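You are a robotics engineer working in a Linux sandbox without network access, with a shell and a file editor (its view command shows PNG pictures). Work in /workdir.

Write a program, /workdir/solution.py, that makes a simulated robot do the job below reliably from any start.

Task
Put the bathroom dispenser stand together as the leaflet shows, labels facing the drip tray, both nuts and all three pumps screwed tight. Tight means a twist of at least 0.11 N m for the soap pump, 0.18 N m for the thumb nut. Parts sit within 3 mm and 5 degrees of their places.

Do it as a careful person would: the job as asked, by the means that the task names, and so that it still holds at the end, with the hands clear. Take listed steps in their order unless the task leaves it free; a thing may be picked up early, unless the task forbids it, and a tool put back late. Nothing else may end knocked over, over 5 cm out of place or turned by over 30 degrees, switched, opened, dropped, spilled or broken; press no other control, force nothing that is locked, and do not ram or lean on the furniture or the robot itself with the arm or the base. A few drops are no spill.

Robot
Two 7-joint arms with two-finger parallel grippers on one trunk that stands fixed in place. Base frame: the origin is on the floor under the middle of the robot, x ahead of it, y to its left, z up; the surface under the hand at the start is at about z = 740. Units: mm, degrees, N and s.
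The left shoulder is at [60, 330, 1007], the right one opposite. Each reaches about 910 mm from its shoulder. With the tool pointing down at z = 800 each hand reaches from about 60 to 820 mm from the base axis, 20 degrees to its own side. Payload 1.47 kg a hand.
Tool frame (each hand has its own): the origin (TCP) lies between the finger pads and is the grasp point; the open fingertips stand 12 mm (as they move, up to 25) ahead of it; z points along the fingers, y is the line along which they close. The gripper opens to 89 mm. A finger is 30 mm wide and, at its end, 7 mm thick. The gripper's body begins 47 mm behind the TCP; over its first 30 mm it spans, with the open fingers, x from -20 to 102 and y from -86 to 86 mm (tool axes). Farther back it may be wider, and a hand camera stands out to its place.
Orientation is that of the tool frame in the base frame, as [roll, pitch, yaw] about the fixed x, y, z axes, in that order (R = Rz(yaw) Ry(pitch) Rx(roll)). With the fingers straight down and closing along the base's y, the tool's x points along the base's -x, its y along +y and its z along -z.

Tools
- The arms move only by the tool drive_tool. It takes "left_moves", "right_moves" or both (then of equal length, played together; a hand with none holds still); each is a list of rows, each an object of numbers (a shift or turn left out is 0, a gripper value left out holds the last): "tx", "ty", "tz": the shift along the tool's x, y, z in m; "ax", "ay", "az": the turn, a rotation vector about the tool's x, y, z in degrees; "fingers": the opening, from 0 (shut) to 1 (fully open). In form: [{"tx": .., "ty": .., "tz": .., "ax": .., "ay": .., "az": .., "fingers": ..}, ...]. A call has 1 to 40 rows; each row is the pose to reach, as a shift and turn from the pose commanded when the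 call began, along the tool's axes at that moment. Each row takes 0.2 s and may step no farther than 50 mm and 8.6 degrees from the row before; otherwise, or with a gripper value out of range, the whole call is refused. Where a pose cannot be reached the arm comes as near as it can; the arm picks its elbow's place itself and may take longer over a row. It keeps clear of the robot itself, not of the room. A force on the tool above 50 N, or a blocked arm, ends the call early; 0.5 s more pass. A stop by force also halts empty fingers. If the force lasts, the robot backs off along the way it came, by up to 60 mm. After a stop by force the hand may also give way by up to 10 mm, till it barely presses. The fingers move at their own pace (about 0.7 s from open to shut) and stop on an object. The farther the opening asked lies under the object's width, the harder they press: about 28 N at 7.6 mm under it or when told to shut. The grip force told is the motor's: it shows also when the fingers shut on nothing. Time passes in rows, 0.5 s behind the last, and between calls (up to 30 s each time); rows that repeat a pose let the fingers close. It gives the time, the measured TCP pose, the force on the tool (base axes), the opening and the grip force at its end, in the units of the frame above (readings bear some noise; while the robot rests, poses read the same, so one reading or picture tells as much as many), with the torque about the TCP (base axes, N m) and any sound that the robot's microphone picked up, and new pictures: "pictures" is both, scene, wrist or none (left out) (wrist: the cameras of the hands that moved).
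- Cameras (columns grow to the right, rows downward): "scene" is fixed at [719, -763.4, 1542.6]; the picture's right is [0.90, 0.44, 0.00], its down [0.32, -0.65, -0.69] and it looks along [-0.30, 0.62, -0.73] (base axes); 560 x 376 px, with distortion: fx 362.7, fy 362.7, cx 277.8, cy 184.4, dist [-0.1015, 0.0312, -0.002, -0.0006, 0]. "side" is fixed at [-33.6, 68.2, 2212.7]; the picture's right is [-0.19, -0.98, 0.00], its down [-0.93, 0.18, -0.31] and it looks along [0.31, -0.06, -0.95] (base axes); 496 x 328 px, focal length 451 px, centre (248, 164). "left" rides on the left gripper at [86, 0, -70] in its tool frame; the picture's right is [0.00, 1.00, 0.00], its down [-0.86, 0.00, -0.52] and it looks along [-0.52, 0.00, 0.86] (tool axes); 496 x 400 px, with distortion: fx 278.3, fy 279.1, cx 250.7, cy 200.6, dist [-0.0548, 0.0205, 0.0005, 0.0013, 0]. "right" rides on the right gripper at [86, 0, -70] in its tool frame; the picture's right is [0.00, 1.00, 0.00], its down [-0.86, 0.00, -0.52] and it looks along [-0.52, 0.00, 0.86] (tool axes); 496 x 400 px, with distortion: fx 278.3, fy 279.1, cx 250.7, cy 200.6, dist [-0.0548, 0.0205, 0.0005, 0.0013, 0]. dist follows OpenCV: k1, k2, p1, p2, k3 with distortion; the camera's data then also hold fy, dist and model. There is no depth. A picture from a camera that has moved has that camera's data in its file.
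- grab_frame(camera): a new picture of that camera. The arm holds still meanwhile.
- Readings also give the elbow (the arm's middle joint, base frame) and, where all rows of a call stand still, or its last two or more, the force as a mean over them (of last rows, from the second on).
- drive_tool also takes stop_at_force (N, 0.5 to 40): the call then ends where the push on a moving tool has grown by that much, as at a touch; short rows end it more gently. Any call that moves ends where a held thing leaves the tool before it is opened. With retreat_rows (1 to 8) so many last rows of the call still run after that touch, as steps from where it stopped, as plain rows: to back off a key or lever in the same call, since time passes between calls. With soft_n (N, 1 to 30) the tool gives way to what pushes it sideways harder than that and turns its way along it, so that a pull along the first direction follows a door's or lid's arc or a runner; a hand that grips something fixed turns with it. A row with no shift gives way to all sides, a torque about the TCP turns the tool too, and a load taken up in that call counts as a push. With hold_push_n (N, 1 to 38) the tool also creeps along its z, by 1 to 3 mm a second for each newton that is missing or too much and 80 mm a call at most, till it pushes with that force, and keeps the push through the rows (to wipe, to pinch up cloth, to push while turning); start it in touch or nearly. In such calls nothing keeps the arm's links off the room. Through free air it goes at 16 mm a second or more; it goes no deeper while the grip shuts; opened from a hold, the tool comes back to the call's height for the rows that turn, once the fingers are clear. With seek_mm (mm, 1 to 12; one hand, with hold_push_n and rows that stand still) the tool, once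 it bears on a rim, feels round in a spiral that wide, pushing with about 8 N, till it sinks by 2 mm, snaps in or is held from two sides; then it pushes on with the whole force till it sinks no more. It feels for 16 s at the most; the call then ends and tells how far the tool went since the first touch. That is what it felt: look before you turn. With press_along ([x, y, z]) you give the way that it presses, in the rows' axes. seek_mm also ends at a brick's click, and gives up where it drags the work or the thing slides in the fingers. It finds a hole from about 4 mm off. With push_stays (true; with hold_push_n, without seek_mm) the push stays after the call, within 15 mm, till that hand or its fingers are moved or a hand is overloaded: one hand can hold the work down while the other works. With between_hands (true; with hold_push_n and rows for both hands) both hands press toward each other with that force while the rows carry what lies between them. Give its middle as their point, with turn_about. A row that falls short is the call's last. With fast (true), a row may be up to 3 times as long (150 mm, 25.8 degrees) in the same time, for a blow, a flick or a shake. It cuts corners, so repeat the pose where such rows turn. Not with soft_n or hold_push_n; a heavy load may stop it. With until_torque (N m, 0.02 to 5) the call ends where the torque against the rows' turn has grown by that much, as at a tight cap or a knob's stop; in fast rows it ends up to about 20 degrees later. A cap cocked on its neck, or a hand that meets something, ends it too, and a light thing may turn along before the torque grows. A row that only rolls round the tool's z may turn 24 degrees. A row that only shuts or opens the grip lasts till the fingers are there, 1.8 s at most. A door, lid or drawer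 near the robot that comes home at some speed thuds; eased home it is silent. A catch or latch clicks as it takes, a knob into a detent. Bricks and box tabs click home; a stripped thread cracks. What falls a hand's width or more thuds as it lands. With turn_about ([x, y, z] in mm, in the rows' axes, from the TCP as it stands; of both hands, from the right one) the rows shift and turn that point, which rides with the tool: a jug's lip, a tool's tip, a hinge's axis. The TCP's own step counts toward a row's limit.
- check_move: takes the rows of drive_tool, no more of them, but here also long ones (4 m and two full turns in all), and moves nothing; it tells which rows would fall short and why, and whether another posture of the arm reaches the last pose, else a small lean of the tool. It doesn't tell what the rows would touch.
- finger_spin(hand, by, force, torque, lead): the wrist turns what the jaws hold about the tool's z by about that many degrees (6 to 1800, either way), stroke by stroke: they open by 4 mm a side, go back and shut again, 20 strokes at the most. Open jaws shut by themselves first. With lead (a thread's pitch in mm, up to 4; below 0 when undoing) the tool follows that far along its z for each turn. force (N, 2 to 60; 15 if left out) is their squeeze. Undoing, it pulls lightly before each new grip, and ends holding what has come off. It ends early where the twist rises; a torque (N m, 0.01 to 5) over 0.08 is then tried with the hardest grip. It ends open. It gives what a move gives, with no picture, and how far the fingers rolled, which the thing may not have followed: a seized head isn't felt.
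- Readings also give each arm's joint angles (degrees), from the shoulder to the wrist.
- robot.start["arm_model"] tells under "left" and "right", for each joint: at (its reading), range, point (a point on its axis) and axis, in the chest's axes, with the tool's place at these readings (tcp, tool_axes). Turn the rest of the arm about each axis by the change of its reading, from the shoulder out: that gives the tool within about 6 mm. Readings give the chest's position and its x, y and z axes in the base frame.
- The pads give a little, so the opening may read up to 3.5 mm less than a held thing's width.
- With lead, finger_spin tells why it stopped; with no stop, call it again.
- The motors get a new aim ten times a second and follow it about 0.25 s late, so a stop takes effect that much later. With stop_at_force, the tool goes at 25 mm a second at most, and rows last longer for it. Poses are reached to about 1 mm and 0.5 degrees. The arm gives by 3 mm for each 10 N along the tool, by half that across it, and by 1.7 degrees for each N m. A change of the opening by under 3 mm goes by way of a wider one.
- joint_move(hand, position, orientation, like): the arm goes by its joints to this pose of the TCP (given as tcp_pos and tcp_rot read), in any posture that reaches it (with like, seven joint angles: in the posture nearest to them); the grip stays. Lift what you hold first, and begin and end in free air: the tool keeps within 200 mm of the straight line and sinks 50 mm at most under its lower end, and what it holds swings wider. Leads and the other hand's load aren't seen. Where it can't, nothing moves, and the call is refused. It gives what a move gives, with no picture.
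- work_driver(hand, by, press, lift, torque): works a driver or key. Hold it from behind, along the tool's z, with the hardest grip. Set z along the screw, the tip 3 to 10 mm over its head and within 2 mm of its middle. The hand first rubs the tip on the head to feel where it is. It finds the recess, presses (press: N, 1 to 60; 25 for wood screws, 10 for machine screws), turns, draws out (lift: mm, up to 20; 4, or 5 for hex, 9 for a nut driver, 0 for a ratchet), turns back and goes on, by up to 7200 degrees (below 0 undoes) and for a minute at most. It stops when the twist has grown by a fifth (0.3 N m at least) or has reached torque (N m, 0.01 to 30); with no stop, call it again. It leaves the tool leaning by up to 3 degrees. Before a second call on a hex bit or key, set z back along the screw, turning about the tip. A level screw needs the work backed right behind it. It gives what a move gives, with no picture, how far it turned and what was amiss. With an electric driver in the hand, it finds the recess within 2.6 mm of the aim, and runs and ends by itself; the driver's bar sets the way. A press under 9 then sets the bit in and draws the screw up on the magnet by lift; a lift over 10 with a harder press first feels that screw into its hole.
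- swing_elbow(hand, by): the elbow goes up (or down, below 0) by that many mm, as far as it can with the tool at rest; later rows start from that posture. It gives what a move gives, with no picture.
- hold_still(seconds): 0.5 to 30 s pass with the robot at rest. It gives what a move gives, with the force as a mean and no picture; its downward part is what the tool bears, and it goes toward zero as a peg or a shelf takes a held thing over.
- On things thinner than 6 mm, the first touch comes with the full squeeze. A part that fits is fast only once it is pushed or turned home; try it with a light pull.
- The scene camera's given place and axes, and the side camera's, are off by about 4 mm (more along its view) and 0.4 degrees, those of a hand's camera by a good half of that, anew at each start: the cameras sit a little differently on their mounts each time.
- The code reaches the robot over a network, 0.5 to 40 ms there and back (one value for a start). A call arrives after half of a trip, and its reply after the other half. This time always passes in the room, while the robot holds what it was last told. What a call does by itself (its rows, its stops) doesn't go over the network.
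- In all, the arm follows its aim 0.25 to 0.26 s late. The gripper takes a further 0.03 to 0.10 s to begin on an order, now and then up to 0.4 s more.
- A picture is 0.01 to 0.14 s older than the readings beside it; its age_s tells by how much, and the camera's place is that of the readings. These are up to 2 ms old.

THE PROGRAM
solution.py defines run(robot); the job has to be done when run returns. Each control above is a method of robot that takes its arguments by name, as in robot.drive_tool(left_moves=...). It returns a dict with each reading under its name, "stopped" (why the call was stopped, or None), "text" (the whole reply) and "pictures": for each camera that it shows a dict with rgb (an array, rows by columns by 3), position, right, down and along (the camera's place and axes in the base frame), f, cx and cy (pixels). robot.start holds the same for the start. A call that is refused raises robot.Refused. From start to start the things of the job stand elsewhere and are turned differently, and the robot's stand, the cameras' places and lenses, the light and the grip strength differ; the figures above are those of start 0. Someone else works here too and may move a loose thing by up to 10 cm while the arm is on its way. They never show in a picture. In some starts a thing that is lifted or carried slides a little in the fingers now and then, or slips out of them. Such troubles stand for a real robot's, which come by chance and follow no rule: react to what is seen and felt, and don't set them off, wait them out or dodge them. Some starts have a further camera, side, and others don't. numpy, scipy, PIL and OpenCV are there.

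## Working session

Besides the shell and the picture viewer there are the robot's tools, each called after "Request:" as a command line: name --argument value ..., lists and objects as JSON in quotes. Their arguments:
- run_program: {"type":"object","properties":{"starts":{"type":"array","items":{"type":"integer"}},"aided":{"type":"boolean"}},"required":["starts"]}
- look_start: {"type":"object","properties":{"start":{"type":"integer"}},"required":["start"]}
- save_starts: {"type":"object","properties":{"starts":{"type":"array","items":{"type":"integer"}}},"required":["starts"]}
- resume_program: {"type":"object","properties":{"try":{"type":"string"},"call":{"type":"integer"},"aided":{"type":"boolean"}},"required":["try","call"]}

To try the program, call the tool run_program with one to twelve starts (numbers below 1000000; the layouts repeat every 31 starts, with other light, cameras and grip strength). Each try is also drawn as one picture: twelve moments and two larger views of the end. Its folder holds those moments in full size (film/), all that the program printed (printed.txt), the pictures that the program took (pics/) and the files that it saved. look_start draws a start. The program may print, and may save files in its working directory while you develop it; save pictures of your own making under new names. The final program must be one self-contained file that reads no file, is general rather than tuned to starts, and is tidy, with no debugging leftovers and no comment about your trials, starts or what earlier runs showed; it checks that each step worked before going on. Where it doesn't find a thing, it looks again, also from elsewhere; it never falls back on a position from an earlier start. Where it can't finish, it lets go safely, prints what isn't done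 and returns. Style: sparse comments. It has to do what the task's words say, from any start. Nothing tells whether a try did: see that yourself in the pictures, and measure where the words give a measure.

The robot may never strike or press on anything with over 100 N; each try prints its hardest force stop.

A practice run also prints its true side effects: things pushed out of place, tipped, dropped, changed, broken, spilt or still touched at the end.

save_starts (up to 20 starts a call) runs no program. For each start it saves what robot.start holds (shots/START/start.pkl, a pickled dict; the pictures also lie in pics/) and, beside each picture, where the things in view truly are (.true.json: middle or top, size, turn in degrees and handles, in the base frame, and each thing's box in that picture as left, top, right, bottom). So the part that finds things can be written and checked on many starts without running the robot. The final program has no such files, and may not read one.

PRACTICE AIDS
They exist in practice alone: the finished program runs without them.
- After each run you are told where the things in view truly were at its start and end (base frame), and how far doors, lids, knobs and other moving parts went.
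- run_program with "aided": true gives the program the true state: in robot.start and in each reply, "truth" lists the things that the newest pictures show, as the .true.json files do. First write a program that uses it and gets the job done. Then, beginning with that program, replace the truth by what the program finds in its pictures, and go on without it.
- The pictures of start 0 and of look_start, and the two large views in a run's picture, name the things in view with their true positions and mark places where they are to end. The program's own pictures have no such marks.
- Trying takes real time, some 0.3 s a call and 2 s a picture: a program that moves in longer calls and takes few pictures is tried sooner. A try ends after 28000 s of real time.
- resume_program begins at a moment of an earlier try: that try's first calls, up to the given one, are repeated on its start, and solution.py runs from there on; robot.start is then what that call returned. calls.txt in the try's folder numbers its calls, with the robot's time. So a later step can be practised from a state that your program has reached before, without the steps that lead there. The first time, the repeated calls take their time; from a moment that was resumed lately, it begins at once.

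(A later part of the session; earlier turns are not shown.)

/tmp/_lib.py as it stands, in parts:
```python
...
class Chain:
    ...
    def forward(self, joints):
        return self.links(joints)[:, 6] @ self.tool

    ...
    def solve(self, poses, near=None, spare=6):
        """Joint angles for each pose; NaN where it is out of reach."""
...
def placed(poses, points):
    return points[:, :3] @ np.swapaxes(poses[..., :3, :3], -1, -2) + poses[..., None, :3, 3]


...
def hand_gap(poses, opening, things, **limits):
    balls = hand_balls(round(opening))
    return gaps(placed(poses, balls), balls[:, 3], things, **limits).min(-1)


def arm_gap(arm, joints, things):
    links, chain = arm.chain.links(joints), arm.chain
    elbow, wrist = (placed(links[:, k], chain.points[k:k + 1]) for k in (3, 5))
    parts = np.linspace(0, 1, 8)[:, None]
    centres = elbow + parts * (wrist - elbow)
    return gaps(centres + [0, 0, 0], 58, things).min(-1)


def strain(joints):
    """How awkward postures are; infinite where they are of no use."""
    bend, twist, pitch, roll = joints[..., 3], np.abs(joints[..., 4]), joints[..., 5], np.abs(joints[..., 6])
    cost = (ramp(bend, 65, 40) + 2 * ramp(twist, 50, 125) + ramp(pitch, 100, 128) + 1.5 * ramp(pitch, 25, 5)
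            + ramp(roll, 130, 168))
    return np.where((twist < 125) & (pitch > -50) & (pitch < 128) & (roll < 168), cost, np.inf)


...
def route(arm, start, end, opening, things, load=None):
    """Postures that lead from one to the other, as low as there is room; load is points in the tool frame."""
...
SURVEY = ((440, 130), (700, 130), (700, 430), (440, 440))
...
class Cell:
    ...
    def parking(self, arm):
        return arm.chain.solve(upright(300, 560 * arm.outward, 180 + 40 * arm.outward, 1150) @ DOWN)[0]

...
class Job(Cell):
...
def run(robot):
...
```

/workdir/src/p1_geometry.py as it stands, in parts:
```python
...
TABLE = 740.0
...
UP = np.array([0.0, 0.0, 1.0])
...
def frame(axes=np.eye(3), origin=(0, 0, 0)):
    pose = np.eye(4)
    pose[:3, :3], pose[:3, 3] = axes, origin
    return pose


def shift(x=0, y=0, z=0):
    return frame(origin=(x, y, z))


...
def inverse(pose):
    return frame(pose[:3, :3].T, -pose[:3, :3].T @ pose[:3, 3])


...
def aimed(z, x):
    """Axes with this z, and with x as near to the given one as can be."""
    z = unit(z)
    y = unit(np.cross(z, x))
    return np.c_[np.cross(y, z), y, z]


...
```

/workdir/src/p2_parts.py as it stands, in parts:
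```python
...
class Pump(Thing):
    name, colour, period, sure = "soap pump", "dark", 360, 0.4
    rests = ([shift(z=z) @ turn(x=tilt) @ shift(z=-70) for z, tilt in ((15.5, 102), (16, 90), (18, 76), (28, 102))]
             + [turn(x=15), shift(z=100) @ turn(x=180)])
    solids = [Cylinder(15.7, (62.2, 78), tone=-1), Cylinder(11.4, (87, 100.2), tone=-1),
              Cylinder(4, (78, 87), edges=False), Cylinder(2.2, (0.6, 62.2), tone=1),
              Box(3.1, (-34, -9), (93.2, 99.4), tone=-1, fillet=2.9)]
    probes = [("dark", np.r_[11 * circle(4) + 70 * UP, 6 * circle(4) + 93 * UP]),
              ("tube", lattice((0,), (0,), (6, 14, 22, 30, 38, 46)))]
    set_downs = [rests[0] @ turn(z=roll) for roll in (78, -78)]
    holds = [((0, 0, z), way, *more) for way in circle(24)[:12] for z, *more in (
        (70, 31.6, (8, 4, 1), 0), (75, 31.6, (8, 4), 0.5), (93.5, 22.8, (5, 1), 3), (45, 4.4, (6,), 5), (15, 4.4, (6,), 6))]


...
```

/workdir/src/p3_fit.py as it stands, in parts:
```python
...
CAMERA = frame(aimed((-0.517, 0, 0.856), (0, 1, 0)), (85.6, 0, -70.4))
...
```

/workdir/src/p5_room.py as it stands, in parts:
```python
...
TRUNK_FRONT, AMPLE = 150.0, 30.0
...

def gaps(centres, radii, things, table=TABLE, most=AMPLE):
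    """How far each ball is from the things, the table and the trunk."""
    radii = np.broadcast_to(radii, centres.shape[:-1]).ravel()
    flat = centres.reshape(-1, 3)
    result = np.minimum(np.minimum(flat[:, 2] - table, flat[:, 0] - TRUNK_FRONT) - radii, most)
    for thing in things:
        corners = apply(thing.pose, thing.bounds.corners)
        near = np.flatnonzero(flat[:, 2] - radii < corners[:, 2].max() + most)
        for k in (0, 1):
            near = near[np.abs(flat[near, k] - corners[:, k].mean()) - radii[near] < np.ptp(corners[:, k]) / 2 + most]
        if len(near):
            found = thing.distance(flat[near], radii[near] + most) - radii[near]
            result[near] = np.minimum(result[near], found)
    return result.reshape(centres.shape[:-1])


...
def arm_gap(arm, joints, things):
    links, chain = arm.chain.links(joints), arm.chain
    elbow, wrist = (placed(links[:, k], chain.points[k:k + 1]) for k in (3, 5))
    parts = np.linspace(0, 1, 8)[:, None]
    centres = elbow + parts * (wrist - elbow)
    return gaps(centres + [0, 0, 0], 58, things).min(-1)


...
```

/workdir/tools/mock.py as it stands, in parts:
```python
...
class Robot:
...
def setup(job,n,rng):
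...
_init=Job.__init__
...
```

```bash
cd /workdir; cat src/p3_fit.py; cat tools/mock.py tools/dev.py
```

```text
# ---------------------------------------------------------------- pictures

CAMERA = frame(aimed((-0.517, 0, 0.856), (0, 1, 0)), (85.6, 0, -70.4))


class View:
    """A picture without distortion. Its camera's mount error is shared, and is refined in place."""

    def __init__(self, picture, mount, tool=None, opening=0, table_from=440):
        self.focal = np.array([picture["f"], picture.get("fy", picture["f"])])
        self.centre = np.array([picture["cx"], picture["cy"]])
        rgb = np.asarray(picture["rgb"])
        self.size = np.array(rgb.shape[1::-1])
        matrix = np.vstack([np.c_[np.diag(self.focal), self.centre], UP])
        maps = cv2.initUndistortRectifyMap(matrix, np.array(picture.get("dist", np.zeros(5)), float), None,
                                           matrix, tuple(self.size), cv2.CV_32FC1)
        straight = cv2.remap(rgb.astype(np.float32), *maps, cv2.INTER_CUBIC, borderMode=cv2.BORDER_REPLICATE)
        self.smooth = cv2.GaussianBlur(np.maximum(straight, 0), (0, 0), 0.6)
        place = picture["position"] if tool is None else apply(tool, CAMERA[:3, 3])
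        self.given = frame(aimed(picture["along"], picture["right"]), place)
        self.mount, self.tool, self.table_from = mount, tool, table_from
        self.free = np.zeros(rgb.shape[:2], np.float32)
        self.free[3:-3, 3:-3] = 1
        if tool is not None:
            for hull in finger_hulls(opening):
                self.paint(self.free, apply(tool, hull), 0, grow=3)

    @property
    def pose(self):
        return self.given @ shift(*self.mount[:3]) @ turn(*self.mount[3:])

    @property
    def eye(self):
        return self.pose[:3, 3]

    def project(self, points):
        local = apply(inverse(self.pose), points)
        return local[..., :2] / np.maximum(local[..., 2:], 5) * self.focal + self.centre

    def rays(self, pixels):
        flat = (np.asarray(pixels, float) - self.centre) / self.focal
        return unit(np.concatenate([flat, np.ones_like(flat[..., :1])], -1)) @ self.pose[:3, :3].T

    def paint(self, image, corners, value, grow=0):
        hull = cv2.convexHull(np.round(self.project(corners) * 8).astype(np.int32))
        cv2.fillConvexPoly(image, hull, value, shift=3)
        if grow:
            cv2.polylines(image, [hull], True, value, 2 * grow, shift=3)

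    def tones(self):
        """Logarithms of the colours, with the table's as zero."""
        def terms(pixels):
            u, v = np.moveaxis(pixels / self.size * 2 - 1, -1, 0)
            return np.stack([1 + 0 * u, u, v, u * u, u * v, v * v], -1)

        logs = np.log(self.smooth + 2)
        pixels = self.project(lattice(np.arange(self.table_from, 1000, 6), np.arange(-550, 550, 6), (TABLE,)))
        pixels = pixels[sample(self.free, pixels) > 0.5]
        if len(pixels) < 300:
            return logs - np.median(logs, (0, 1))
        values, basis = sample(logs, pixels), terms(pixels)
        light = np.vstack([np.median(values, 0), np.zeros((5, 3))])
        for width in (0.2, 0.12, 0.08):
            miss = values - basis @ light
            weighted = basis.T * np.exp(-(miss.mean(1) / width) ** 2 - (np.ptp(miss, axis=1) / 0.05) ** 2)
            stiff = np.diag([1e-6] + [0.004 * len(pixels)] * 5)
            light = np.linalg.solve(weighted @ basis + stiff, weighted @ values)
        return logs - terms(np.dstack(np.meshgrid(*map(np.arange, self.size)))) @ light

    def shades(self):
        red, green, blue = np.moveaxis(self.tones().astype(np.float32), -1, 0)
        light, chroma = (red + green + blue) / 3, np.hypot(red - green, green - blue)
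        hue, vivid = np.degrees(np.arctan2(green - blue, red - green)), ramp(chroma, 0.12, 0.22)
        dark = ramp(light, -0.35, -0.65) * ramp(chroma, 0.35, 0.22)
        sharp = cv2.GaussianBlur(np.abs(light - cv2.GaussianBlur(light, (0, 0), 2)), (0, 0), 1.5)
        ridge = light - cv2.morphologyEx(light, cv2.MORPH_OPEN, cv2.getStructuringElement(cv2.MORPH_ELLIPSE, (11, 11)))
        grey = 1 - cv2.dilate(np.maximum(vivid, cv2.blur(ramp(light, -0.8, -1.1), (5, 5))), np.ones((5, 5)))
        shades = {name: vivid * ramp(np.abs(hue - middle), width + 5, width - 3) for name, middle, width in
                  (("green", 140, 30), ("brown", 30, 19), ("wood", 53, 10), ("brass", 76, 13))}
        shades.update(dark=dark, light=1 - dark, white=ramp(light, 0.05, 0.25) * (1 - vivid),
                      cream=ramp(cv2.blur(red - blue, (3, 3)), 0.01, 0.05) * (1 - vivid),
                      steel=ramp(sharp, 0.015, 0.06) * grey,
                      plain=ramp(sharp, 0.05, 0.015) * (1 - vivid) * ramp(np.abs(light), 0.6, 0.25),
                      tube=cv2.dilate(ramp(ridge, 0.06, 0.22) * ramp(light, -0.7, -0.1), np.ones((2, 2))))
        return shades

    def depths(self, things):
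        """How far from the eye the nearest of these things is, at each pixel."""
        pixels = np.dstack(np.meshgrid(*(np.arange(1, size, 3) for size in self.size)))
        rays = self.rays(pixels).reshape(-1, 3)
        depths = np.min([np.full(len(rays), 9999)] + [thing.entry(self.eye, rays) for thing in things], 0)
        return cv2.resize(depths.reshape(pixels.shape[:2]).astype(np.float32), tuple(self.size),
                          interpolation=cv2.INTER_NEAREST)

    def sees(self, points, blockers):
        seen = sample(self.free, self.project(points)) > 0.9
        for thing in blockers:
            if seen.any():
                seen[seen] = ~thing.hides(self.eye, points[seen])
        return seen


def sample(image, pixels):
    shape = pixels.shape[:-1]
    flat = pixels.reshape(-1, 2).astype(np.float32)
    padded = np.pad(flat, ((0, 256 - len(flat) % 256), (0, 0))).reshape(-1, 256, 2)
    values = cv2.remap(image, padded, None, cv2.INTER_LINEAR).reshape(-1, *image.shape[2:])
    return values[:len(flat)].reshape(shape + image.shape[2:])


class EdgeMatch:
    """The steps in brightness or colour that lie across a thing's visible edges in one view."""

    def __init__(self, thing, view, blockers, reach, own=False):
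        pose = view.pose
        eye = pose[:3, 3]
        rows = thing.outline(eye, max(1.5, 4 * norm(thing.middle - eye) / view.focal[0]))
        if own:
            rows = rows[~thing.hides(eye, rows[:, :3])]
        else:
            rows = rows[view.sees(rows[:, :3], [thing] + [b for b in blockers if b is not thing])]
        self.points, normals, tones = rows[:, :3], rows[:, 3:6], rows[:, 6:]
        local, local_normals = apply(inverse(pose), self.points), normals @ pose[:3, :3]
        across = unit(local_normals[:, :2])
        scale = (view.focal[0] / local[:, 2] / norm(local_normals[:, :2]))[:, None]
        lever = np.radians(np.cross(self.points - thing.pose[:3, 3], normals))
        self.by_pose = scale * np.c_[normals, lever]
        self.by_mount = -scale * np.c_[local_normals, np.radians(np.cross(local, local_normals))]

        pitch = 0.7
        steps = np.arange(-reach - 2, reach + 2.01, pitch)
        pixels = view.project(self.points)[:, None] + steps[:, None] * across[:, None]
        along = across[:, None, ::-1] * [1, -1]
        profile = np.mean([sample(view.smooth, pixels + k * along) for k in (-1.2, 0, 1.2)], 0)
        slope = (profile[:, 2:] - profile[:, :-2]) / (2 * pitch) / (profile.mean(1, keepdims=True) + 30)
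        size = norm(slope) / np.sqrt(3) * (tones * slope.sum(-1) <= 0)
        before, at, after = size[:, :-2], size[:, 1:-1], size[:, 2:]
        peak = (at > before) & (at >= after)
        if not own:
            peak &= sample(view.free, pixels[:, 2:-2]) > 0.5
        self.offsets = steps[2:-2] + pitch * 0.5 * (before - after) / np.minimum(before - 2 * at + after, -1e-9) * peak
        self.strength = peak * at ** 2 / (at ** 2 + 0.04 ** 2)

    def support(self, width=1.0):
        return np.max(self.strength * np.exp(-0.5 * (self.offsets / width) ** 2), 1, initial=0)

    def pull(self, moved, width):
        misses = self.offsets - moved[:, None]
        weights = self.strength * np.exp(-0.5 * (misses / width) ** 2)
        total = weights.sum(1)
        return (weights * self.offsets).sum(1) / (total + 1e-9), total / (total + 0.15)


def freedom(shifts, turns, axes=np.eye(3)):
    """How far a pose may be off along and about these axes, as a basis of twists."""
    return np.kron(np.eye(2), axes) * np.r_[shifts, turns]


FLAT = freedom((20, 20, 0), (0, 0, 15))
TUMBLED = freedom((10, 10, 6), (10, 10, 10))
MOUNT_SPREAD = np.array([2.0, 2.0, 2.0, 0.2, 0.2, 0.2])


def fit(thing, views, blockers, basis=FLAT, widths=(4, 2, 1)):
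    """Moves the thing till its edges meet those in the views; gives the part of them that is borne out."""
    total = np.zeros(basis.shape[1])
    for width in widths:
        matches = [EdgeMatch(thing, view, blockers, 2.5 * width) for view in views]
        step = np.zeros_like(total)
        for _ in range(8):
            normal, right = np.eye(len(step)), -total
            for match in matches:
                jacobian = match.by_pose @ basis
                target, weight = match.pull(jacobian @ step, width)
                weighted = jacobian.T * weight / (1 + width) ** 2
                normal, right = normal + weighted @ jacobian, right + weighted @ target
            step = np.linalg.solve(normal, right)
        thing.pose, total = nudged(thing.pose, basis @ step), total + step
    return edge_support(thing, views, blockers)


def best_fit(thing, variants, *fitting):
    results = []
    for variant in variants:
        thing.pose = variant
        results.append((fit(thing, *fitting), thing.pose))
    support, thing.pose = max(results, key=lambda result: result[0])
    return support


def edge_support(thing, views, blockers):
    support = np.concatenate([EdgeMatch(thing, view, blockers, 2).support() for view in views])
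    return support.sum() / (len(support) + 5)


def calibrate(things, views, blockers, fingers=(), widths=(2, 1.2, 0.8, 0.8)):
    """Refines the cameras' mounts together with the poses of things that stand on the table."""
    mounts = list({id(view.mount): view.mount for view in views}.values())
    count = 6 * (len(things) + len(mounts))
    slot = {id(item): slice(6 * i, 6 * i + 6) for i, item in enumerate(list(things) + mounts)}
    for width in widths:
        pairs = [(t, v, EdgeMatch(t, v, blockers, 2.5 * width)) for t in things for v in views]
        pairs += [(None, v, EdgeMatch(ShutFingers(v.tool), v, (), 4 * width, own=True)) for v in fingers]
        step = np.zeros(count)
        for _ in range(8):
            normal, right = np.eye(count), np.zeros(count)
            for mount in mounts:
                right[slot[id(mount)]] = -mount / MOUNT_SPREAD
            for thing, view, match in pairs:
                jacobian = np.zeros((len(match.points), count))
                jacobian[:, slot[id(view.mount)]] = match.by_mount * MOUNT_SPREAD
                if thing:
                    jacobian[:, slot[id(thing)]] = match.by_pose @ FLAT
                target, weight = match.pull(jacobian @ step, width if thing else 1.5 * width)
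                weighted = jacobian.T * weight / (1 + width) ** 2
                normal, right = normal + weighted @ jacobian, right + weighted @ target
            step = np.linalg.solve(normal, right)
        for thing in things:
            thing.pose = nudged(thing.pose, FLAT @ step[slot[id(thing)]])
        for mount in mounts:
            mount += MOUNT_SPREAD * step[slot[id(mount)]]


def shade_support(thing, views, blockers):
    """How well the views show the thing's shades where it is thought to be."""
    others, result = [b for b in blockers if b is not thing], 1.0
    for shade, points in thing.probes:
        points = apply(thing.pose, points)
        values = np.concatenate([sample(v.shades[shade], v.project(points))[v.sees(points, others)] for v in views])
        result *= (values.sum() + 0.3) / (len(values) + 1)
    return result ** (1 / len(thing.probes))


def likely_poses(thing, views, known, region, count):
    """The resting poses within the region that best meet the thing's probes."""
    step = 3 if thing.bounds.half.max() < 60 else 5
    margin = int(norm(thing.bounds.half) / step) * 2 + 12
    xs, ys = (np.arange(low - margin * step, high + margin * step, step) for low, high in region)
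    grid = np.stack(np.meshgrid(xs, ys, 0, indexing="ij"), -1)[:, :, 0]
    usable = [view.free.copy() for view in views]
    for view, mask in zip(views, usable):
        for other in known:
            if other.colour in (thing.colour, "white") or (other.colour, thing.colour) == ("wood", "brown"):
                for solid in other.solids:
                    view.paint(mask, apply(other.pose, solid.corners), 0, grow=1)

    depths = [view.depths(known) for view in views]

    @functools.cache
    def layer(shade, level):
        total, weight, points = 0.1, 0.3, grid + (TABLE + 5 * level) * UP
        for view, mask, depth in zip(views, usable, depths):
            pixels = view.project(points).astype(np.float32)
            seen = cv2.remap(mask if shade == thing.colour else view.free, pixels, None, cv2.INTER_NEAREST)
            seen *= cv2.remap(depth, pixels, None, cv2.INTER_NEAREST) > norm(points - view.eye) - 10
            total = total + seen * cv2.remap(view.shades[shade], pixels, None, cv2.INTER_LINEAR)
            weight = weight + seen
        return total / weight

    def strip(image, i, j):
        return image[margin + i:len(xs) - margin + i, margin + j:len(ys) - margin + j]

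    poses, best, which = [], 0, 0
    for rest in thing.rests:
        period = thing.period if rest[2, 2] > 0.99 else 360
        for yaw in np.arange(0, period, 15 if isinstance(thing, Bottle) else 5):
            poses.append(turn(z=yaw) @ rest)
            score = 1
            for shade, points in thing.probes:
                cells = np.round(apply(poses[-1], points) / [step, step, 5]).astype(int).tolist()
                score = score * sum(strip(layer(shade, k), i, j) for i, j, k in cells) / len(cells)
            best, which = np.maximum(best, score), np.where(score > best, len(poses) - 1, which)
    peaks = np.argwhere((best == ndimage.maximum_filter(best, 7)) & (best > 0.25 ** len(thing.probes)))
    peaks = sorted(map(tuple, peaks), key=lambda cell: -best[cell])[:count]
    return [shift(*(strip(grid, 0, 0)[cell] + TABLE * UP)) @ poses[which[cell]] for cell in peaks]


def settle(thing, views, blockers, widths=(6, 3, 1.5, 1)):
    """Fits the thing from where it roughly is; gives how well edges and shades bear the result out."""
    start, basis = thing.pose, FLAT
    if isinstance(thing, Pump):
        spouts = [start @ turn(z=roll) for roll in range(0, 360, 15)]
        tips = np.array([apply(pose, lattice((0,), (-22, -28, -32), (95,))) for pose in spouts])
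        dark = sum(sample(view.shades["dark"] * view.free, view.project(tips)).sum(1) for view in views)
        gaps = [tips[..., 2] - TABLE] + [other.distance(tips) for other in blockers if other is not thing]
        dark = (dark + 0.1) * (np.min(gaps, (0, 2)) > -3)
        dark = dark * (dark >= ndimage.maximum_filter1d(dark, 5, mode="wrap"))
        variants, basis = [spouts[i] for i in np.argsort(-dark)[:2]], TUMBLED
    else:
        variants = [start @ turn(z=yaw) for yaw in (thing.mistaken_for if start[2, 2] > 0.9 else (0,))]
    return best_fit(thing, variants, views, blockers, basis, widths) * np.sqrt(shade_support(thing, views, blockers))


def search(thing, views, known, region, count=5):
    """Puts the thing where the views show it best; gives how sure that is."""
    results = [(0, None)]
    for pose in likely_poses(thing, views, known, region, count):
        thing.pose = pose
        showing = [view for view in views if view.sees(thing.corners, ()).any()]
        if showing:
            score = settle(thing, showing, known)
            core = apply(thing.pose, [solid.mid for solid in thing.solids[:2]])
            if all(other.distance(core).min() > -1 for other in known):
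                results.append((score, thing.pose))
    score, thing.pose = max(results, key=lambda result: result[0])
    return score


def find_label(bottle, blockers):
    """Turns the bottle's frame so that -y is the labelled face; else gives the faces that are still in doubt."""
    others, contrasts = [b for b in blockers if b is not bottle], np.full(4, np.nan)
    faces = np.array([bottle.pose @ turn(z=90 * side) for side in range(4)])
    for side, face in enumerate(faces):
        label, blank = (apply(face, lattice((-8, 0, 8), (-21.8,), z)) for z in ((40, 48, 62, 70), (10, 16, 22)))
        best = 0.22
        for view in bottle.views:
            facing = unit(label.mean(0) - view.eye) @ face[:3, 1]
            seen = [points[view.sees(points, others)] for points in (label, blank)]
            if facing > best and min(map(len, seen)) > 3:
                inner, outer = (np.median(np.log(sample(view.smooth, view.project(p)) + 2).mean(1)) for p in seen)
                contrasts[side], best = (outer - inner) * (1 if bottle.colour == "cream" else -1), facing
    likely = contrasts > 0.6 if np.any(contrasts > 0.6) else ~(contrasts < 0.4)
    if likely.sum() == 1:
        bottle.pose, bottle.label_found = faces[likely][0], True
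    return -faces[likely if likely.any() else ~likely, :3, 1]
# kinematic mock: perception replaced by truth; usage: mock.py layouts...
exec(open('/workdir/tools/dev.py').read())
exec([l for l in open('/workdir/src/x_lab.py') if l.startswith('ARM_MODEL')][0])
import re,traceback
VERB=os.environ.get('V')
def layout(n):
    T={}
    for f in glob.glob(f'/workdir/shots/{n}/pics/*.true.json'):
        for t in json.load(open(f))['things']: T[(t['name'],tuple(t['centre']))]=t
    for d in glob.glob(f'/workdir/runs/018_start{n}'):
        for t in truths(d):
            if t['name'] in('leaflet','pump holder'): T[(t['name'],tuple(t['centre']))]=t
    return list(T.values())
class Refused(Exception): pass
class FakeView:
    def __init__(s,p,m,tool,*a): s.eye=apply(tool,CAMERA[:3,3])
    def sees(s,p,b): return np.ones(len(p),bool)
class Robot:
    Refused=Refused
    def __init__(s):
        s.st={'chest axes':np.eye(3),'chest position':[0,0,1007],'arm_model':ARM_MODEL,'stopped':None,'pictures':{'left':0,'right':0}}
        s.t=0;s.calls=0;s.pics=0;s.ch={};s.P={};s.turned=0;s.worst=(99,)
        for h in('left','right'):
            s.ch[h]=Chain(ARM_MODEL[h],shift(z=1007)); s.set(h,np.array(ARM_MODEL[h]['at'])); s.st[h+'_grip_width']=89; s.st[h+'_ft_force']=[0,0,0]; s.st[h+'_torque']=[0,0,.3]
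        s.start=dict(s.st)
    def set(s,h,q,P=None):
        P=s.ch[h].forward(q[None])[0] if P is None else P; s.P[h]=P
        s.st.update({h+'_tcp_pos':P[:3,3].copy(),h+'_tcp_rot':Rotation.from_matrix(P[:3,:3]).as_euler('xyz',degrees=True),h+'_joint angles':q})
    def grab_frame(s,camera): s.pics+=1; s.t+=.3; return dict(s.st)
    def joint_move(s,hand,position,orientation,like): s.set(hand,np.array(like)); s.t+=4; return dict(s.st)
    def drive_tool(s,left_moves=None,right_moves=None,**o):
        h='left' if left_moves else 'right'; P0=prev=s.P[h]; s.calls+=1; s.t+=.5; s.st['stopped']=None
        for r in left_moves or right_moves:
            P=P0@shift(r['tx']*1e3,r['ty']*1e3,r['tz']*1e3)@turn(r['ax'],r['ay'],r['az']); d=inverse(prev)@P; a=rotation_between(np.eye(4),d)
            if norm(d[:3,3])>50 or norm(a)>(24 if norm(a[:2])+norm(d[:3,3])<1e-6 else 8.6): raise RuntimeError(f'row too long {d[:3,3]} {a}')
            q=s.ch[h].solve(P,s.st[h+'_joint angles'],spare=0)[0]
            if np.isnan(q[0]) or np.abs(q-s.st[h+'_joint angles']).max()>30: print('   IK jump',q.round(),s.st[h+'_joint angles'].round()); q=s.st[h+'_joint angles'] if np.isnan(q[0]) else q
            s.t+=max(.2,norm(d[:3,3])/25*('stop_at_force' in o)); s.set(h,q,P); prev=P
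            w=r['fingers']*89; w=max(w,s.width) if w==0 and s.st[h+'_grip_width']>0 and (len(left_moves or right_moves)==1 or s.shut) else w
            if abs(w-s.st[h+'_grip_width'])>1: s.t+=.8
            s.shut=r['fingers']==0 and w>0; s.st[h+'_grip_width']=w
            if 'until_torque' in o:
                s.turned+=a[2]
                if s.turned>s.need: s.st['stopped']='tight'; break
        return dict(s.st)
    width=0;shut=False
View=FakeView
fit=best_fit=settle=edge_support=shade_support=lambda *a,**k:.8
calibrate=lambda *a,**k:None
def find_label(b,k):
    b.label_found=any(unit(v.eye-b.middle)@-b.pose[:3,1]>.3 for v in b.views) or len(b.views)>15; return -b.pose[None,:3,1]
def search(thing,*a):
    thing.pose=thing.truth if thing.pose is None else thing.pose; return 0 if thing.pose is None else .8
def wrap(cls,name,before):
    f=getattr(cls,name)
    def g(self,*a,**k): before(self,*a); return f(self,*a,**k)
    setattr(cls,name,g)
LOG=[]
def on_take(j,t,p): R.width=p.grasp.width; LOG.append(f"{t.name.split()[-1][:4]}:{p.arm.side[0]}{angle_between(-(t.pose@p.grasp.pose)[:3,2],UP):.0f}"+('' if p.grasp.cost<2.5 else f'w{p.grasp.width:.0f}')+('' if p.lift[2]==45 else 'x'))
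def on_put(j,t,g,p): LOG[-1]+=('' if p.target.base else '*')+(f">{angle_between(-(p.target.poses[p.index]@g.pose)[:3,2],UP):.0f}" if isinstance(t,Pump) else '')
def on_screw(j,p,th): R.width=th.width; R.turned=0; R.need=715 if th.lift else 2300
wrap(Job,'take',on_take); wrap(Job,'put',on_put); wrap(Job,'screw',on_screw)
def setup(job,n,rng):
    T=layout(n); by=lambda nm:[t for t in T if t['name'].startswith(nm)]
    for t in job.things: t.truth=None
    for t,nm in [(job.stand,'dispenser'),(job.tray,'drip'),(job.bar,'lock'),(job.holder,'pump holder')]+[(b,b.name) for b in job.bottles]:
        if by(nm): t.truth=tpose(by(nm)[0])
    for b in job.bottles:
        if b.truth is None: b.truth=upright(560,330,10)
    for t,u in zip(job.nuts,by('thumb')): t.truth=tpose(u)
    u=by('leaflet'); job.leaflet.truth=(upright(*u[0]['centre'][:2],u[0]['yaw']) if u else upright(max(t['centre'][0] for t in T if t['centre'][1]>50)+210,300,-90))@shift(y=-94)@Leaflet.rests[0]
    done=[]
    for t in job.things:
        if t.truth is not None: c=copy.copy(t); c.pose=t.truth; done.append(c)
    for t,u in zip(job.pumps,by('soap')):
        c=[]
        for yaw in rng.permutation(36)*10:
            for roll in (78,-78):
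                P=turn(z=yaw)@turn(x=u['tilt'])@turn(z=roll); P[:3,3]=u['centre']-P[:3,:3]@t.bounds.mid
                g=gaps(apply(P,t.skin(5)),0,done,table=0).min(); c.append((min(g,0)-(0 if u['centre'][2]<761 or g<3 else 1),P))
        t.truth=max(c,key=lambda x:x[0])[1]; c=copy.copy(t); c.pose=t.truth; done.append(c)
_init=Job.__init__
for n in map(int,sys.argv[1:]):
    R=Robot(); LOG.clear(); J=[]
    def init(self,r): _init(self,r); setup(self,n%31,np.random.default_rng(n)); J.append(self)
    Job.__init__=init; t0=time.time()
    _pd=globals().get('_pd') or plan_drag
    def plan_drag(*a):
        p=_pd(*a); LOG.append('drag?' if p is None else f"drag{p[2][:2].astype(int).tolist()}{len(p[4])}".replace(' ','')); return p
    try: run(R)
    except Exception: traceback.print_exc(limit=-3)
    print(n,f'cpu{time.time()-t0:.0f} t{R.t:.0f} c{R.calls} p{R.pics}',' '.join(LOG),flush=True)
import sys; sys.path.append("/workdir/tools")
import sys,os,glob,pickle,json,time
import numpy as np, cv2
_src=''.join(open(f).read() for f in sorted(glob.glob('/workdir/src/p[0-9]*.py')))
open('/tmp/_lib.py','w').write(_src)
exec(compile(_src,'/tmp/_lib.py','exec'))
def snapf(d,i): return pickle.load(open(glob.glob(f'{d}/snap_{i:03d}_*.pkl')[0],'rb'))+(glob.glob(f'{d}/snap_{i:03d}_*.pkl')[0].split('_')[-1][:-4],)
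def toolpose(L,h): return frame(Rotation.from_euler('xyz',L[h+'_tcp_rot'],degrees=True).as_matrix(),L[h+'_tcp_pos'])
def loadviews(d,idx,mounts=None):
    mounts=mounts if mounts is not None else {}
    out=[]
    for i in idx:
        P,L,c=snapf(d,i); m=mounts.setdefault(c,np.zeros(6))
        v=View(P,m,toolpose(L,c),L[c+'_grip_width']) if c in('left','right') else View(P,m)
        v.cam=c; v.L=L; out.append(v)
    return out
def draw(view,things,s=2,blockers=None,crop=None,mask=False,own=False):
    im=np.clip((view.smooth[...,::-1]/255.)**0.7*280,0,255).astype(np.uint8)
    if mask: im[view.free<.5]=im[view.free<.5]//2+np.array([60,0,0],np.uint8)
    im=cv2.resize(im,None,fx=s,fy=s,interpolation=cv2.INTER_CUBIC)
    for t in things:
        m=EdgeMatch(t,view,things if blockers is None else blockers,2,own=own)
        for p,q in zip(view.project(m.points),m.support()):
            cv2.circle(im,tuple(np.round(((p+.5)*s-.5)*8).astype(int)),6,(0,int(255*min(1,q*2)),int(255*(1-q))),-1,cv2.LINE_AA,3)
    if crop is not None:
        c=(view.project(crop[0])*s).astype(int); h=crop[1]
        im=cv2.getRectSubPix(im,(2*h,2*crop[-1]),tuple(map(float,c)))
    return im
def montage(ims,cols,out):
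    H=max(i.shape[0] for i in ims);W=max(i.shape[1] for i in ims)
    ims=[np.pad(i,((0,H-i.shape[0]),(0,W-i.shape[1]),(0,0))) for i in ims]
    while len(ims)%cols: ims.append(ims[0]*0)
    cv2.imwrite(out,np.vstack([np.hstack(ims[i:i+cols]) for i in range(0,len(ims),cols)]))
np.set_printoptions(suppress=True,linewidth=180,precision=2)
def truths(d):
    out={}
    for f in sorted(glob.glob(d+'/snap_*.pkl')):
        for t in pickle.load(open(f,'rb'))[1].get('truth',[]): out[(t['name'],tuple(np.round(np.array(t['centre'])/15)))]=t
    L=[]
    for t in out.values():
        if not any(u['name']==t['name'] and norm(np.subtract(u['centre'],t['centre']))<6 for u in L): L.append(t)
    return L
def tpose(t): return upright(*t['centre'][:2],t['yaw'],t['foot_top_z'][0])@shift(y=1 if 'stand' in t['name'] else 0)
```

```bash
cd /workdir; sed -i 's|    set_downs = \[rests\[0\] @ turn(z=roll) for roll in (78, -78)\]|    set_downs = [rests[0] @ turn(z=78), rests[0] @ turn(z=-78)]|' src/p2_parts.py; time timeout 550 python3 tools/mock.py 29 2>&1 | tail -30; cat src/x_lab.py src/x_base.py | head -160
```

```text
the right arm has no free way
the right arm has no free way
the right arm has no free way
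the right arm has no free way
the right arm has no free way
Not done: finding the parts, bringing the stand within reach, drip tray, shampoo, conditioner, body wash, lock bar, thumb nut 1, thumb nut 2, pump of the shampoo, pump of the conditioner, pump of the body wash
29 cpu1 t42 c1 p0 

import pickle
np.set_printoptions(suppress=True,linewidth=200,precision=1)
DOWN=frame(np.diag([-1.,1,-1]))
class LabArm(Arm):
    n=0; quiet=False
    def call(self,name,**k):
        o=Arm.call(self,name,**k); self.last=o; return o
    def rep(self,what,goal=None):
        if self.quiet: return
        p=self.pose; o=self.last
        extra=[l for l in o['text'].split('\n') if not l.startswith(('time_s','left_','right_','chest','left joints','right joints'))]
        err='' if goal is None else f"err {p[:3,3]-goal[:3,3]} {rotation_between(goal,p)}"
        st=(o['stopped'] or '')[:70]; extra=[e for e in extra if e and e!=o['stopped']]
        print(f"{self.state['time_s']:.1f} {self.side[0]} {what} {p[:3,3]} {err} q{self.joints.round().astype(int)} F{self.reading('ft_force')} T{self.state[self.side+'_torque']} w{self.opening} g{self.reading('gripper_force')} {st}",*extra)
    def jm(self,goal):
        q=self.chain.solve(goal)[0]
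        if np.isnan(q[0]): print('NO IK',goal[:3,3]); return False
        self.jump(goal,q); self.rep('jm',goal); return True
    def go(self,goal,**k):
        s=self.line(goal,**k); self.rep('go',goal); return s
    def by(self,x=0,y=0,z=0,**k): return self.go(shift(x,y,z)@self.aim,**k)
    def g(self,w): self.grip(w); self.rep('grip')
    def snap(self,cam=None):
        cam=cam or self.side
        P=self.call('grab_frame',camera=cam)['pictures'][cam]
        pickle.dump((P,{k:v for k,v in self.state.items() if k!='pictures'}),open(f'snap_{LabArm.n:03d}_{cam}.pkl','wb')); print('snap',LabArm.n,cam); LabArm.n+=1
        return View(P,self.mount,self.pose,self.opening) if cam==self.side else None
    def view(self,target,dist,yaw,elev):
        T=turn(z=yaw)@turn(y=-(90-elev-31.1))@DOWN
        T[:3,3]=np.array(target)-T[:3,:3]@(dist*unit([-0.517,0,0.856])+[86,0,-70])
        if self.jm(T): return self.snap()
    def park(self): self.jm(shift(300,560*self.outward,1150)@turn(z=180+40*self.outward)@DOWN)
    def truth(self,name='',show=True):
        T=[t for t in self.state.get('truth',[]) if name in t['name']]
        if show:
            for t in T: print('   T',t['name'],t['centre'],t['yaw'],t['tilt'],t['foot_top_z'],{k:v for k,v in t.items() if k not in('name','centre','yaw','tilt','foot_top_z','size')})
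        return T
def lab(robot):
    state=dict(robot.start)
    if 'arm_model' not in state: state['arm_model']=ARM_MODEL
    return LabArm(robot,state,'left'),LabArm(robot,state,'right')
ARM_MODEL={'left': {'at': [39.12, -15.61, -3.24, 103.37, -0.87, 92.21, -144.01], 'range': [[-175.0, 175.0], [-116.0, 118.0], [-175.0, 175.0], [-3.0, 181.0], [-175.0, 175.0], [-95.0, 178.0], [-175.0, 175.0]], 'point': [[60.0, 330.0, 0.0], [60.0, 330.0, 0.0], [-1.2, 379.8, 282.2], [39.9, 350.2, 296.3], [315.1, 151.9, 387.0], [315.1, 151.9, 387.0], [376.6, 107.2, 290.0]], 'axis': [[0.0, 0.0, -1.0], [0.631, 0.7758, 0.0], [0.2088, -0.1698, -0.9631], [0.5878, 0.8089, -0.0152], [-0.8087, 0.5869, -0.0387], [0.5874, 0.8093, 0.0], [0.0, 0.0001, 1.0]], 'slides': [False, False, False, False, False, False, False], 'tcp': [376.6, 107.2, 140.2], 'tool_axes': [[-1.0, -0.0004, 0.0], [-0.0004, 1.0, -0.0001], [0.0, -0.0001, -1.0]]}, 'right': {'at': [78.34, -35.39, -43.83, 118.38, -23.66, 88.85, -139.24], 'range': [[-175.0, 175.0], [-116.0, 118.0], [-175.0, 175.0], [-3.0, 181.0], [-175.0, 175.0], [-95.0, 178.0], [-175.0, 175.0]], 'point': [[60.0, -330.0, 0.0], [60.0, -330.0, 0.0], [25.7, -496.2, 238.9], [67.5, -473.3, 260.8], [348.2, -272.2, 324.9], [348.2, -272.2, 324.9], [405.7, -222.5, 228.0]], 'axis': [[0.0, 0.0, 1.0], [-0.9794, 0.2021, 0.0], [-0.1171, -0.5672, 0.8152], [-0.5924, 0.6987, 0.4011], [0.7569, 0.6532, -0.0199], [-0.6533, 0.7571, -0.0002], [0.0002, -0.0001, -1.0]], 'slides': [False, False, False, False, False, False, False], 'tcp': [405.8, -222.5, 78.2], 'tool_axes': [[-1.0, -0.0005, -0.0002], [-0.0005, 1.0, -0.0001], [0.0002, -0.0001, -1.0]]}}
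def fine(a,goal,tol=.5):
    r=rotation_between(a.pose,goal)
    if norm(r)>.3: a.line(nudged(a.aim,np.r_[goal[:3,3]-a.pose[:3,3],r]))
    for i in range(5):
        e=goal[:3,3]-a.pose[:3,3]
        if norm(e[:2])<tol and abs(e[2])<1: break
        a.line(shift(*e)@a.aim)
    a.rep(f'fine{i}',goal)
def inhand(a,thing,G,blockers=()):
    v=a.snap(); thing.pose=a.pose@inverse(G)
    s=fit(thing,[v],blockers,freedom((6,.3,4),(1,5,.5),a.pose[:3,:3]),widths=(4,2,1))
    G2=inverse(thing.pose)@a.pose; d=G@inverse(G2)
    print('inhand',round(s,2),(G@np.eye(4))[:3,3],G2[:3,3],rotation_between(G,G2),'at',thing.pose[:3,3]); return G2
M29={'left':[1.61,-2,.28,-.24,.02,-.48],'right':[-.24,1.13,-3.71,-.07,.03,-.04]}
def findpump(c,views):
    t=make_pump(); best=[]
    for yaw in range(0,360,10):
        for roll in(90,-90):
            t.pose=shift(*c)@turn(z=yaw)@turn(x=100)@turn(z=roll)@shift(0,10,-50)
            best.append((np.mean(np.concatenate([EdgeMatch(t,v,[],8).support(5) for v in views[:2]])),yaw,roll,t.pose))
    best.sort(key=lambda b:-b[0]); out=[]
    for b in best[:8]:
        t.pose=b[3]; out.append((fit(t,views,[],freedom((10,10,5),(10,10,10)),(8,4,2,1)),t.pose))
    s,p=max(out,key=lambda o:o[0]); print('pump',s,p[:3,3],angle_between(p[:3,2],UP)); return p
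def pumpgrasp(P,t,cam):
    c=apply(P,[0,0,70]); h=unit(P[:3,2]*[1,1,0]); t=np.radians(t)
    z=-np.cos(t)*UP-np.sin(t)*h
    need=TABLE+2.5+24.5*np.cos(t)+15*abs(np.sin(t))
    return frame(aimed(z,h*cam),c-z*(need-c[2])/np.cos(t))
import numpy as np, cv2, pickle, time
from scipy.spatial.transform import Rotation as Rot
def unit(v): v=np.asarray(v,float); return v/np.linalg.norm(v)
def Rz(a): return Rot.from_euler('z',a,degrees=True).as_matrix()
def Ry(a): return Rot.from_euler('y',a,degrees=True).as_matrix()
def Rx(a): return Rot.from_euler('x',a,degrees=True).as_matrix()
QUIET=False
DOWN=np.diag([-1.,1,-1])
CAMP=np.array([86.,0,-70]); CAMA=unit([-0.517,0,0.856])
class Kin:
    def __init__(s,m,chest):
        s.at=np.array(m['at']); s.lim=np.array(m['range']); a=np.array(m['axis']); s.a=a/np.linalg.norm(a,axis=1,keepdims=True)
        s.p=np.array(m['point'])+chest; s.tcp=np.array(m['tcp'])+chest; s.R=Rot.from_matrix(np.array(m['tool_axes']).T).as_matrix(); s.sg=np.sign(s.a[0,2])
    def fk(s,q):
        R=np.eye(3);t=np.zeros(3);P=[];A=[]
        for a,p,d in zip(s.a,s.p,np.radians(q-s.at)):
            P.append(R@p+t);A.append(R@a);r=Rot.from_rotvec(a*d).as_matrix();t=t+R@(p-r@p);R=R@r
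        return R@s.tcp+t,R@s.R,np.array(P),np.array(A)
    def ik(s,p,R):
        d=p-R[:,2]*247-s.p[0]; az=np.degrees(np.arctan2(d[1],d[0])); best=None
        for q7 in (0,120,-120):
            q=np.array([az*s.sg,10,0,100,0,70,q7],float)
            for i in range(60):
                x,Rq,P,A=s.fk(q); e=np.r_[(p-x)/300,Rot.from_matrix(R@Rq.T).as_rotvec()]
                J=np.r_[np.cross(A,x-P).T/300,A.T]; Ji=J.T@np.linalg.inv(J@J.T+1e-4*np.eye(6))
                n=np.zeros(7); n[2]=-np.radians(q[2])*.5*(i<45)
                dq=Ji@e+(np.eye(7)-Ji@J)@n; dq*=min(1,.4/max(1e-9,abs(dq).max()))
                q=q+np.degrees(dq); q[6]=(q[6]+180)%360-180; q[:6]=np.clip(q[:6],s.lim[:6,0]+2,s.lim[:6,1]-2)
            if np.linalg.norm(e)<2e-3: return q
        return None
class X:
    def __init__(s,robot):
        s.r=robot; s.last=dict(robot.start); s.n=0
        s.k={h:Kin(robot.start['arm_model'][h],np.array([0,0,1007.])) for h in('left','right')} if 'arm_model' in robot.start else None
    def pose(s,h):
        return np.array(s.last[h+'_tcp_pos'],float),Rot.from_euler('xyz',s.last[h+'_tcp_rot'],degrees=True).as_matrix()
    def call(s,name,**k):
        o=getattr(s.r,name)(**k); s.last.update(o); return o
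    def rep(s,h,what,p,R,o):
        p1,R1=s.pose(h); L=s.last
        if QUIET: return
        print(f"{L['time_s']:.1f}",h,what,np.round(p,1),'err',(p1-p).round(1),Rot.from_matrix(R1@R.T).as_rotvec(degrees=True).round(1),o['stopped'],'q',np.round(L[h+'_joint angles']).astype(int),'F',L[h+'_ft_force'],L[h+'_torque'],'w',L[h+'_grip_width'],L[h+'_gripper_force'],s.extra(o))
    def extra(s,o):
        return [l for l in o['text'].split('\n') if not l.startswith(('time_s','left_','right_','chest','left joints','right joints'))]
    def jm(s,h,p,R):
        p=np.array(p,float); q=s.k[h].ik(p,R)
        if q is None: print('NO IK',p); return None
        try: o=s.call('joint_move',hand=h,position=p.tolist(),orientation=Rot.from_matrix(R).as_euler('xyz',degrees=True).tolist(),like=q.tolist())
        except s.r.Refused as e: print('REFUSED',p,q.round(),e); return None
        s.rep(h,f'jm {q.round().astype(int)}',p,R,o); return o
    def rows(s,h,rows,**k):
        o=s.call('drive_tool',**{h+'_moves':rows},**k); s.rep(h,'rows',*s.pose(h),o); return o
    def grip(s,h,w,n=1): return s.rows(h,[{'fingers':w/89}]*n)
    def go(s,h,p=None,R=None,f=None,step=45,**k):
        p0,R0=s.pose(h)
        p=p0 if p is None else np.array(p,float); R=R0 if R is None else R
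        d=R0.T@(p-p0); w=Rot.from_matrix(R0.T@R).as_rotvec(degrees=True)
        n=int(max(np.linalg.norm(d)/step,np.linalg.norm(w)/8,0))+1
        rows=[]
        for i in range(1,n+1):
            t=i/n; r=dict(zip(('tx','ty','tz','ax','ay','az'),map(float,[*(d*t/1000),*(w*t)])))
            if f is not None: r['fingers']=f/89
            rows.append(r)
        o=s.call('drive_tool',**{h+'_moves':rows},**k); s.rep(h,'go',p,R,o)
        return o
    def snap(s,c,tag=''):
        o=s.call('grab_frame',camera=c); P=o['pictures'][c]
        pickle.dump((P,{k:v for k,v in s.last.items() if k not in('pictures',)}),open(f'snap_{s.n:03d}_{c}{tag}.pkl','wb')); print('snap',s.n,c); s.n+=1
        return P
    def truth(s,name=None):
        T=[t for t in s.last.get('truth',[]) if name is None or name in t['name']]
        for t in T: print('   T',t['name'],t['centre'],t['yaw'],t['tilt'],t['foot_top_z'],{k:v for k,v in t.items() if k not in('name','centre','yaw','tilt','foot_top_z','size')})
        return T
    def look(s,h,target,dist,yaw,elev,tag=''):
        R=Rz(yaw)@Ry(-(90-elev-31.1))@DOWN
        p=np.array(target)-dist*(R@CAMA)-R@CAMP
        if s.jm(h,p,R): return s.snap(h,tag)
real	0m1.807s
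user	0m1.402s
sys	0m0.144s
```

```bash
cd /workdir; cat > /tmp/t1.py <<'E'
import sys; sys.argv=sys.argv[:1]
exec(open('/workdir/tools/mock.py').read())
R=Robot(); j=Job(R)
for arm in j.arms:
    p=j.parking(arm); print(arm.side,'park',p, strain(p))
    camera=frame(aimed(-UP,(0,-1,0)))
    for x,y in SURVEY:
        P=shift(x, y * arm.outward, TABLE + 425) @ camera @ inverse(CAMERA)
        q=arm.chain.solve(P)[0]; print(P[:3,3],q,strain(q))
        if np.isfinite(q[0]):
            path=route(arm,p,q,89,[]); print(None if path is None else len(path), hand_gap(arm.chain.forward(np.array([p,q])),89,[]), arm_gap(arm,np.array([p,q]),[]))
E
python3 /tmp/t1.py; cat src/e10.py | head -30; grep -l survey -i src/e*.py; grep -n "425" src/e*.py
```

```text
right park [-43.79 -25.61  -0.   111.33   0.    94.28  -3.8 ] 0.0
[ 403.12 -130.   1060.48] [ 38.8  -35.07   0.   142.68 -25.03  49.98  51.25] 0.0
None [30. 30.] [-205.25 -245.75]
[ 663.12 -130.   1060.48] [ 21.     9.85   0.   100.88 -16.39  41.03  30.7 ] 0.0
42 [30. 30.] [-205.25  -52.96]
[ 663.12 -430.   1060.48] [-10.73   4.4   -0.   108.36   9.23  36.91 -16.62] 0.0
38 [30. 30.] [-205.25  -74.51]
[ 403.12 -440.   1060.48] [-23.68 -46.44  -0.   150.61  16.22  48.04 -31.59] 0.0
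33 [30. 30.] [-205.25 -309.34]
left park [-43.79 -25.61  -0.   111.33  -0.    94.29  -3.8 ] 0.0
[ 403.12  130.   1060.48] [ 38.81 -35.09   0.   142.71 -25.04  49.98  51.27] 0.0
None [30. 30.] [-205.27 -245.74]
[ 663.12  130.   1060.48] [ 21.01   9.83   0.   100.91 -16.4   41.02  30.71] 0.0
42 [30. 30.] [-205.27  -53.  ]
[ 663.12  430.   1060.48] [-10.73   4.38  -0.   108.39   9.22  36.91 -16.62] 0.0
38 [30. 30.] [-205.27  -74.56]
[ 403.12  440.   1060.48] [-23.69 -46.46  -0.   150.63  16.22  48.05 -31.6 ] 0.0
33 [30. 30.] [-205.27 -309.37]
def run(robot):
    L,R=lab(robot)
    L.mount[:]=M29['left']; R.mount[:]=M29['right']
    c=np.array([508.6,-170.8]); yaw=-82; z=800.6
    def tr():
        R.call('grab_frame',camera='right'); T=[t for t in R.truth('soap',False) if abs(t['centre'][1]+171)<30]
        return [(t['yaw'],t['tilt'],t['foot_top_z']) for t in T]
    for stroke in range(5):
        opts=[shift(*c,z+88.7)@turn(z=yaw+90+k)@DOWN for k in (0,180,-25,155,25,205)]
        q=R.chain.solve(np.array(opts)); i=np.nanargmin(q[:,6]); T=opts[i]
        R.quiet=True
        R.jm(shift(z=45)@T); R.go(shift(z=4)@T); fine(R,T); R.quiet=False
        R.g(0); print(tr())
        done=False
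        while R.joints[6]<150:
            n=2 if R.joints[6]<120 else 1
            a=R.pose
            s=R.follow([R.aim@turn(z=24*(k+1)) for k in range(n)],hold_push_n=4,until_torque=.13)
            d=norm(rotation_between(a,R.pose)); yaw-=d
            print(f"{R.state['time_s']:.1f}",R.pose[:3,3],round(d),R.reading('ft_force'),R.state['right_torque'],R.opening,tr(),s)
            if s: done=True; break
        z=R.pose[2,3]-88.7
        R.g(46); print(tr(),yaw); 
        if done: break
        R.by(z=45)
    R.by(z=60); R.view([*c,870],200,150,35); R.truth('soap')
src/e12.py:11:            a.view([cx,cy*a.outward,740],425,180,90)
src/e3.py:7:            x.look(h,[cx,cy*s,740],425,180,90)
```

```bash
cd /workdir; python3 - <<'E'
import re
f='src/p5_room.py'; s=open(f).read()
s=s.replace("def gaps(centres, radii, things, table=TABLE, most=AMPLE):","def gaps(centres, radii, things, table=TABLE, trunk=TRUNK_FRONT, most=AMPLE):")
s=s.replace("flat[:, 0] - TRUNK_FRONT)","flat[:, 0] - trunk)")
s=s.replace("return gaps(centres + [0, 0, 0], 58, things).min(-1)","return gaps(centres, 58, things, trunk=-np.inf).min(-1)")
open(f,'w').write(s)
E
time timeout 550 python3 tools/mock.py 29 2>&1 | tail -30
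```

```text
the left arm has no free way
the left arm has no free way
the left arm has no free way
the left arm has no free way
the left arm has no free way
Not done: conditioner, body wash, lock bar, thumb nut 1, thumb nut 2, pump of the shampoo, pump of the conditioner, pump of the body wash
29 cpu9 t240 c101 p39 tray:r0 sham:r0 cond:l0* cond:l0* cond:l0* cond:l0* cond:l0*
real	0m9.814s
user	0m9.889s
sys	0m0.101s
```

```bash
cd /workdir; grep -A16 "^29\b\|start 29\|== 29" view/ov.txt | head -30; cat > /tmp/t2.py <<'E'
import sys; A=sys.argv[1:]; sys.argv=sys.argv[:1]
exec(open('/workdir/tools/mock.py').read())
_route=route
def route(arm,start,end,opening,things,load=None):
    p=_route(arm,start,end,opening,things,load)
    if p is None:
        print('no route',start.round(),end.round(),arm.chain.forward(np.array([start,end]))[:,:3,3],opening,[t.name for t in things], None if load is None else (load.min(0),load.max(0)))
        P=arm.chain.forward(np.array([start,end]))
        print(hand_gap(P,opening,things),arm_gap(arm,np.array([start,end]),things), None if load is None else gaps(placed(P,load),0,things).min(-1))
        raise SystemExit
    return p
n=int(A[0])
R=Robot()
def init(self,r): _init(self,r); setup(self,n%31,np.random.default_rng(n))
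Job.__init__=init
run(R)
E
python3 /tmp/t2.py 29
```

```text
29 ['scene', 'right', 'left', 'side'] [376.6, 107.5, 1147.2] [405.7, -222.4, 1085.3] [-0.1, -0.1, 1007.1]
    body wash bottle [369.0, -166.0, 798.0] [44.0, 44.0, 117.0] -7.0 0 [740.0, 857.0]
    conditioner bottle [476.0, 238.0, 798.0] [44.0, 44.0, 117.0] -136.0 0 [740.0, 857.0]
    dispenser stand [480.0, -104.0, 803.0] [284.0, 112.0, 126.0] -85.0 0 [740.0, 866.0]
    drip tray [404.0, -509.0, 748.0] [180.0, 34.0, 16.0] -75.0 0 [740.0, 756.0]
    lock bar [595.0, 262.0, 757.0] [280.0, 38.0, 6.0] -86.0 0 [754.0, 760.0]
    shampoo bottle [395.0, 117.0, 798.0] [44.0, 44.0, 117.0] -71.0 0 [740.0, 857.0]
    soap pump [385.0, -297.0, 758.0] [32.0, 52.0, 101.0] 133.0 102 [726.0, 791.0]
    soap pump [621.0, -19.0, 752.0] [32.0, 52.0, 101.0] -8.0 90 [728.0, 777.0]
    soap pump [785.0, -349.0, 758.0] [32.0, 52.0, 101.0] -75.0 102 [726.0, 791.0]
    thumb nut [309.0, -340.0, 749.0] [27.0, 27.0, 18.0] 140.0 0 [740.0, 758.0]
    thumb nut [590.0, -85.0, 749.0] [27.0, 27.0, 18.0] 93.0 0 [740.0, 758.0]
30 ['scene', 'right', 'left', 'side'] [357.0, 161.1, 1113.8] [354.5, -166.7, 1117.5] [-0.0, 0.0, 1007.0]
    body wash bottle [504.0, 278.0, 798.0] [44.0, 44.0, 117.0] 33.0 0 [740.0, 857.0]
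    conditioner bottle [736.0, 193.0, 798.0] [44.0, 44.0, 117.0] 141.0 0 [740.0, 857.0]
    dispenser stand [774.0, 69.0, 803.0] [284.0, 112.0, 126.0] -8.0 0 [740.0, 866.0]
    drip tray [527.0, 15.0, 748.0] [180.0, 34.0, 16.0] -44.0 0 [740.0, 756.0]
no route [ 12.  -0.  -0. 135.  -0.  46. -34.] [44. 33.  0. 85. -0. 62. 49.] [[ 475.97  237.96  870.5 ]
 [ 502.85 -102.03  883.  ]] 43.5 ['leaflet', 'bar rest', 'stand', 'lock bar', 'drip tray', 'shampoo', 'body wash', 'soap pump', 'soap pump', 'soap pump', 'thumb nut', 'thumb nut'] (array([-21.6, -21.6, -31.5]), array([21.6, 21.6, 85.5]))
[30.   24.97] [30. 30.] [30.   24.49]
```

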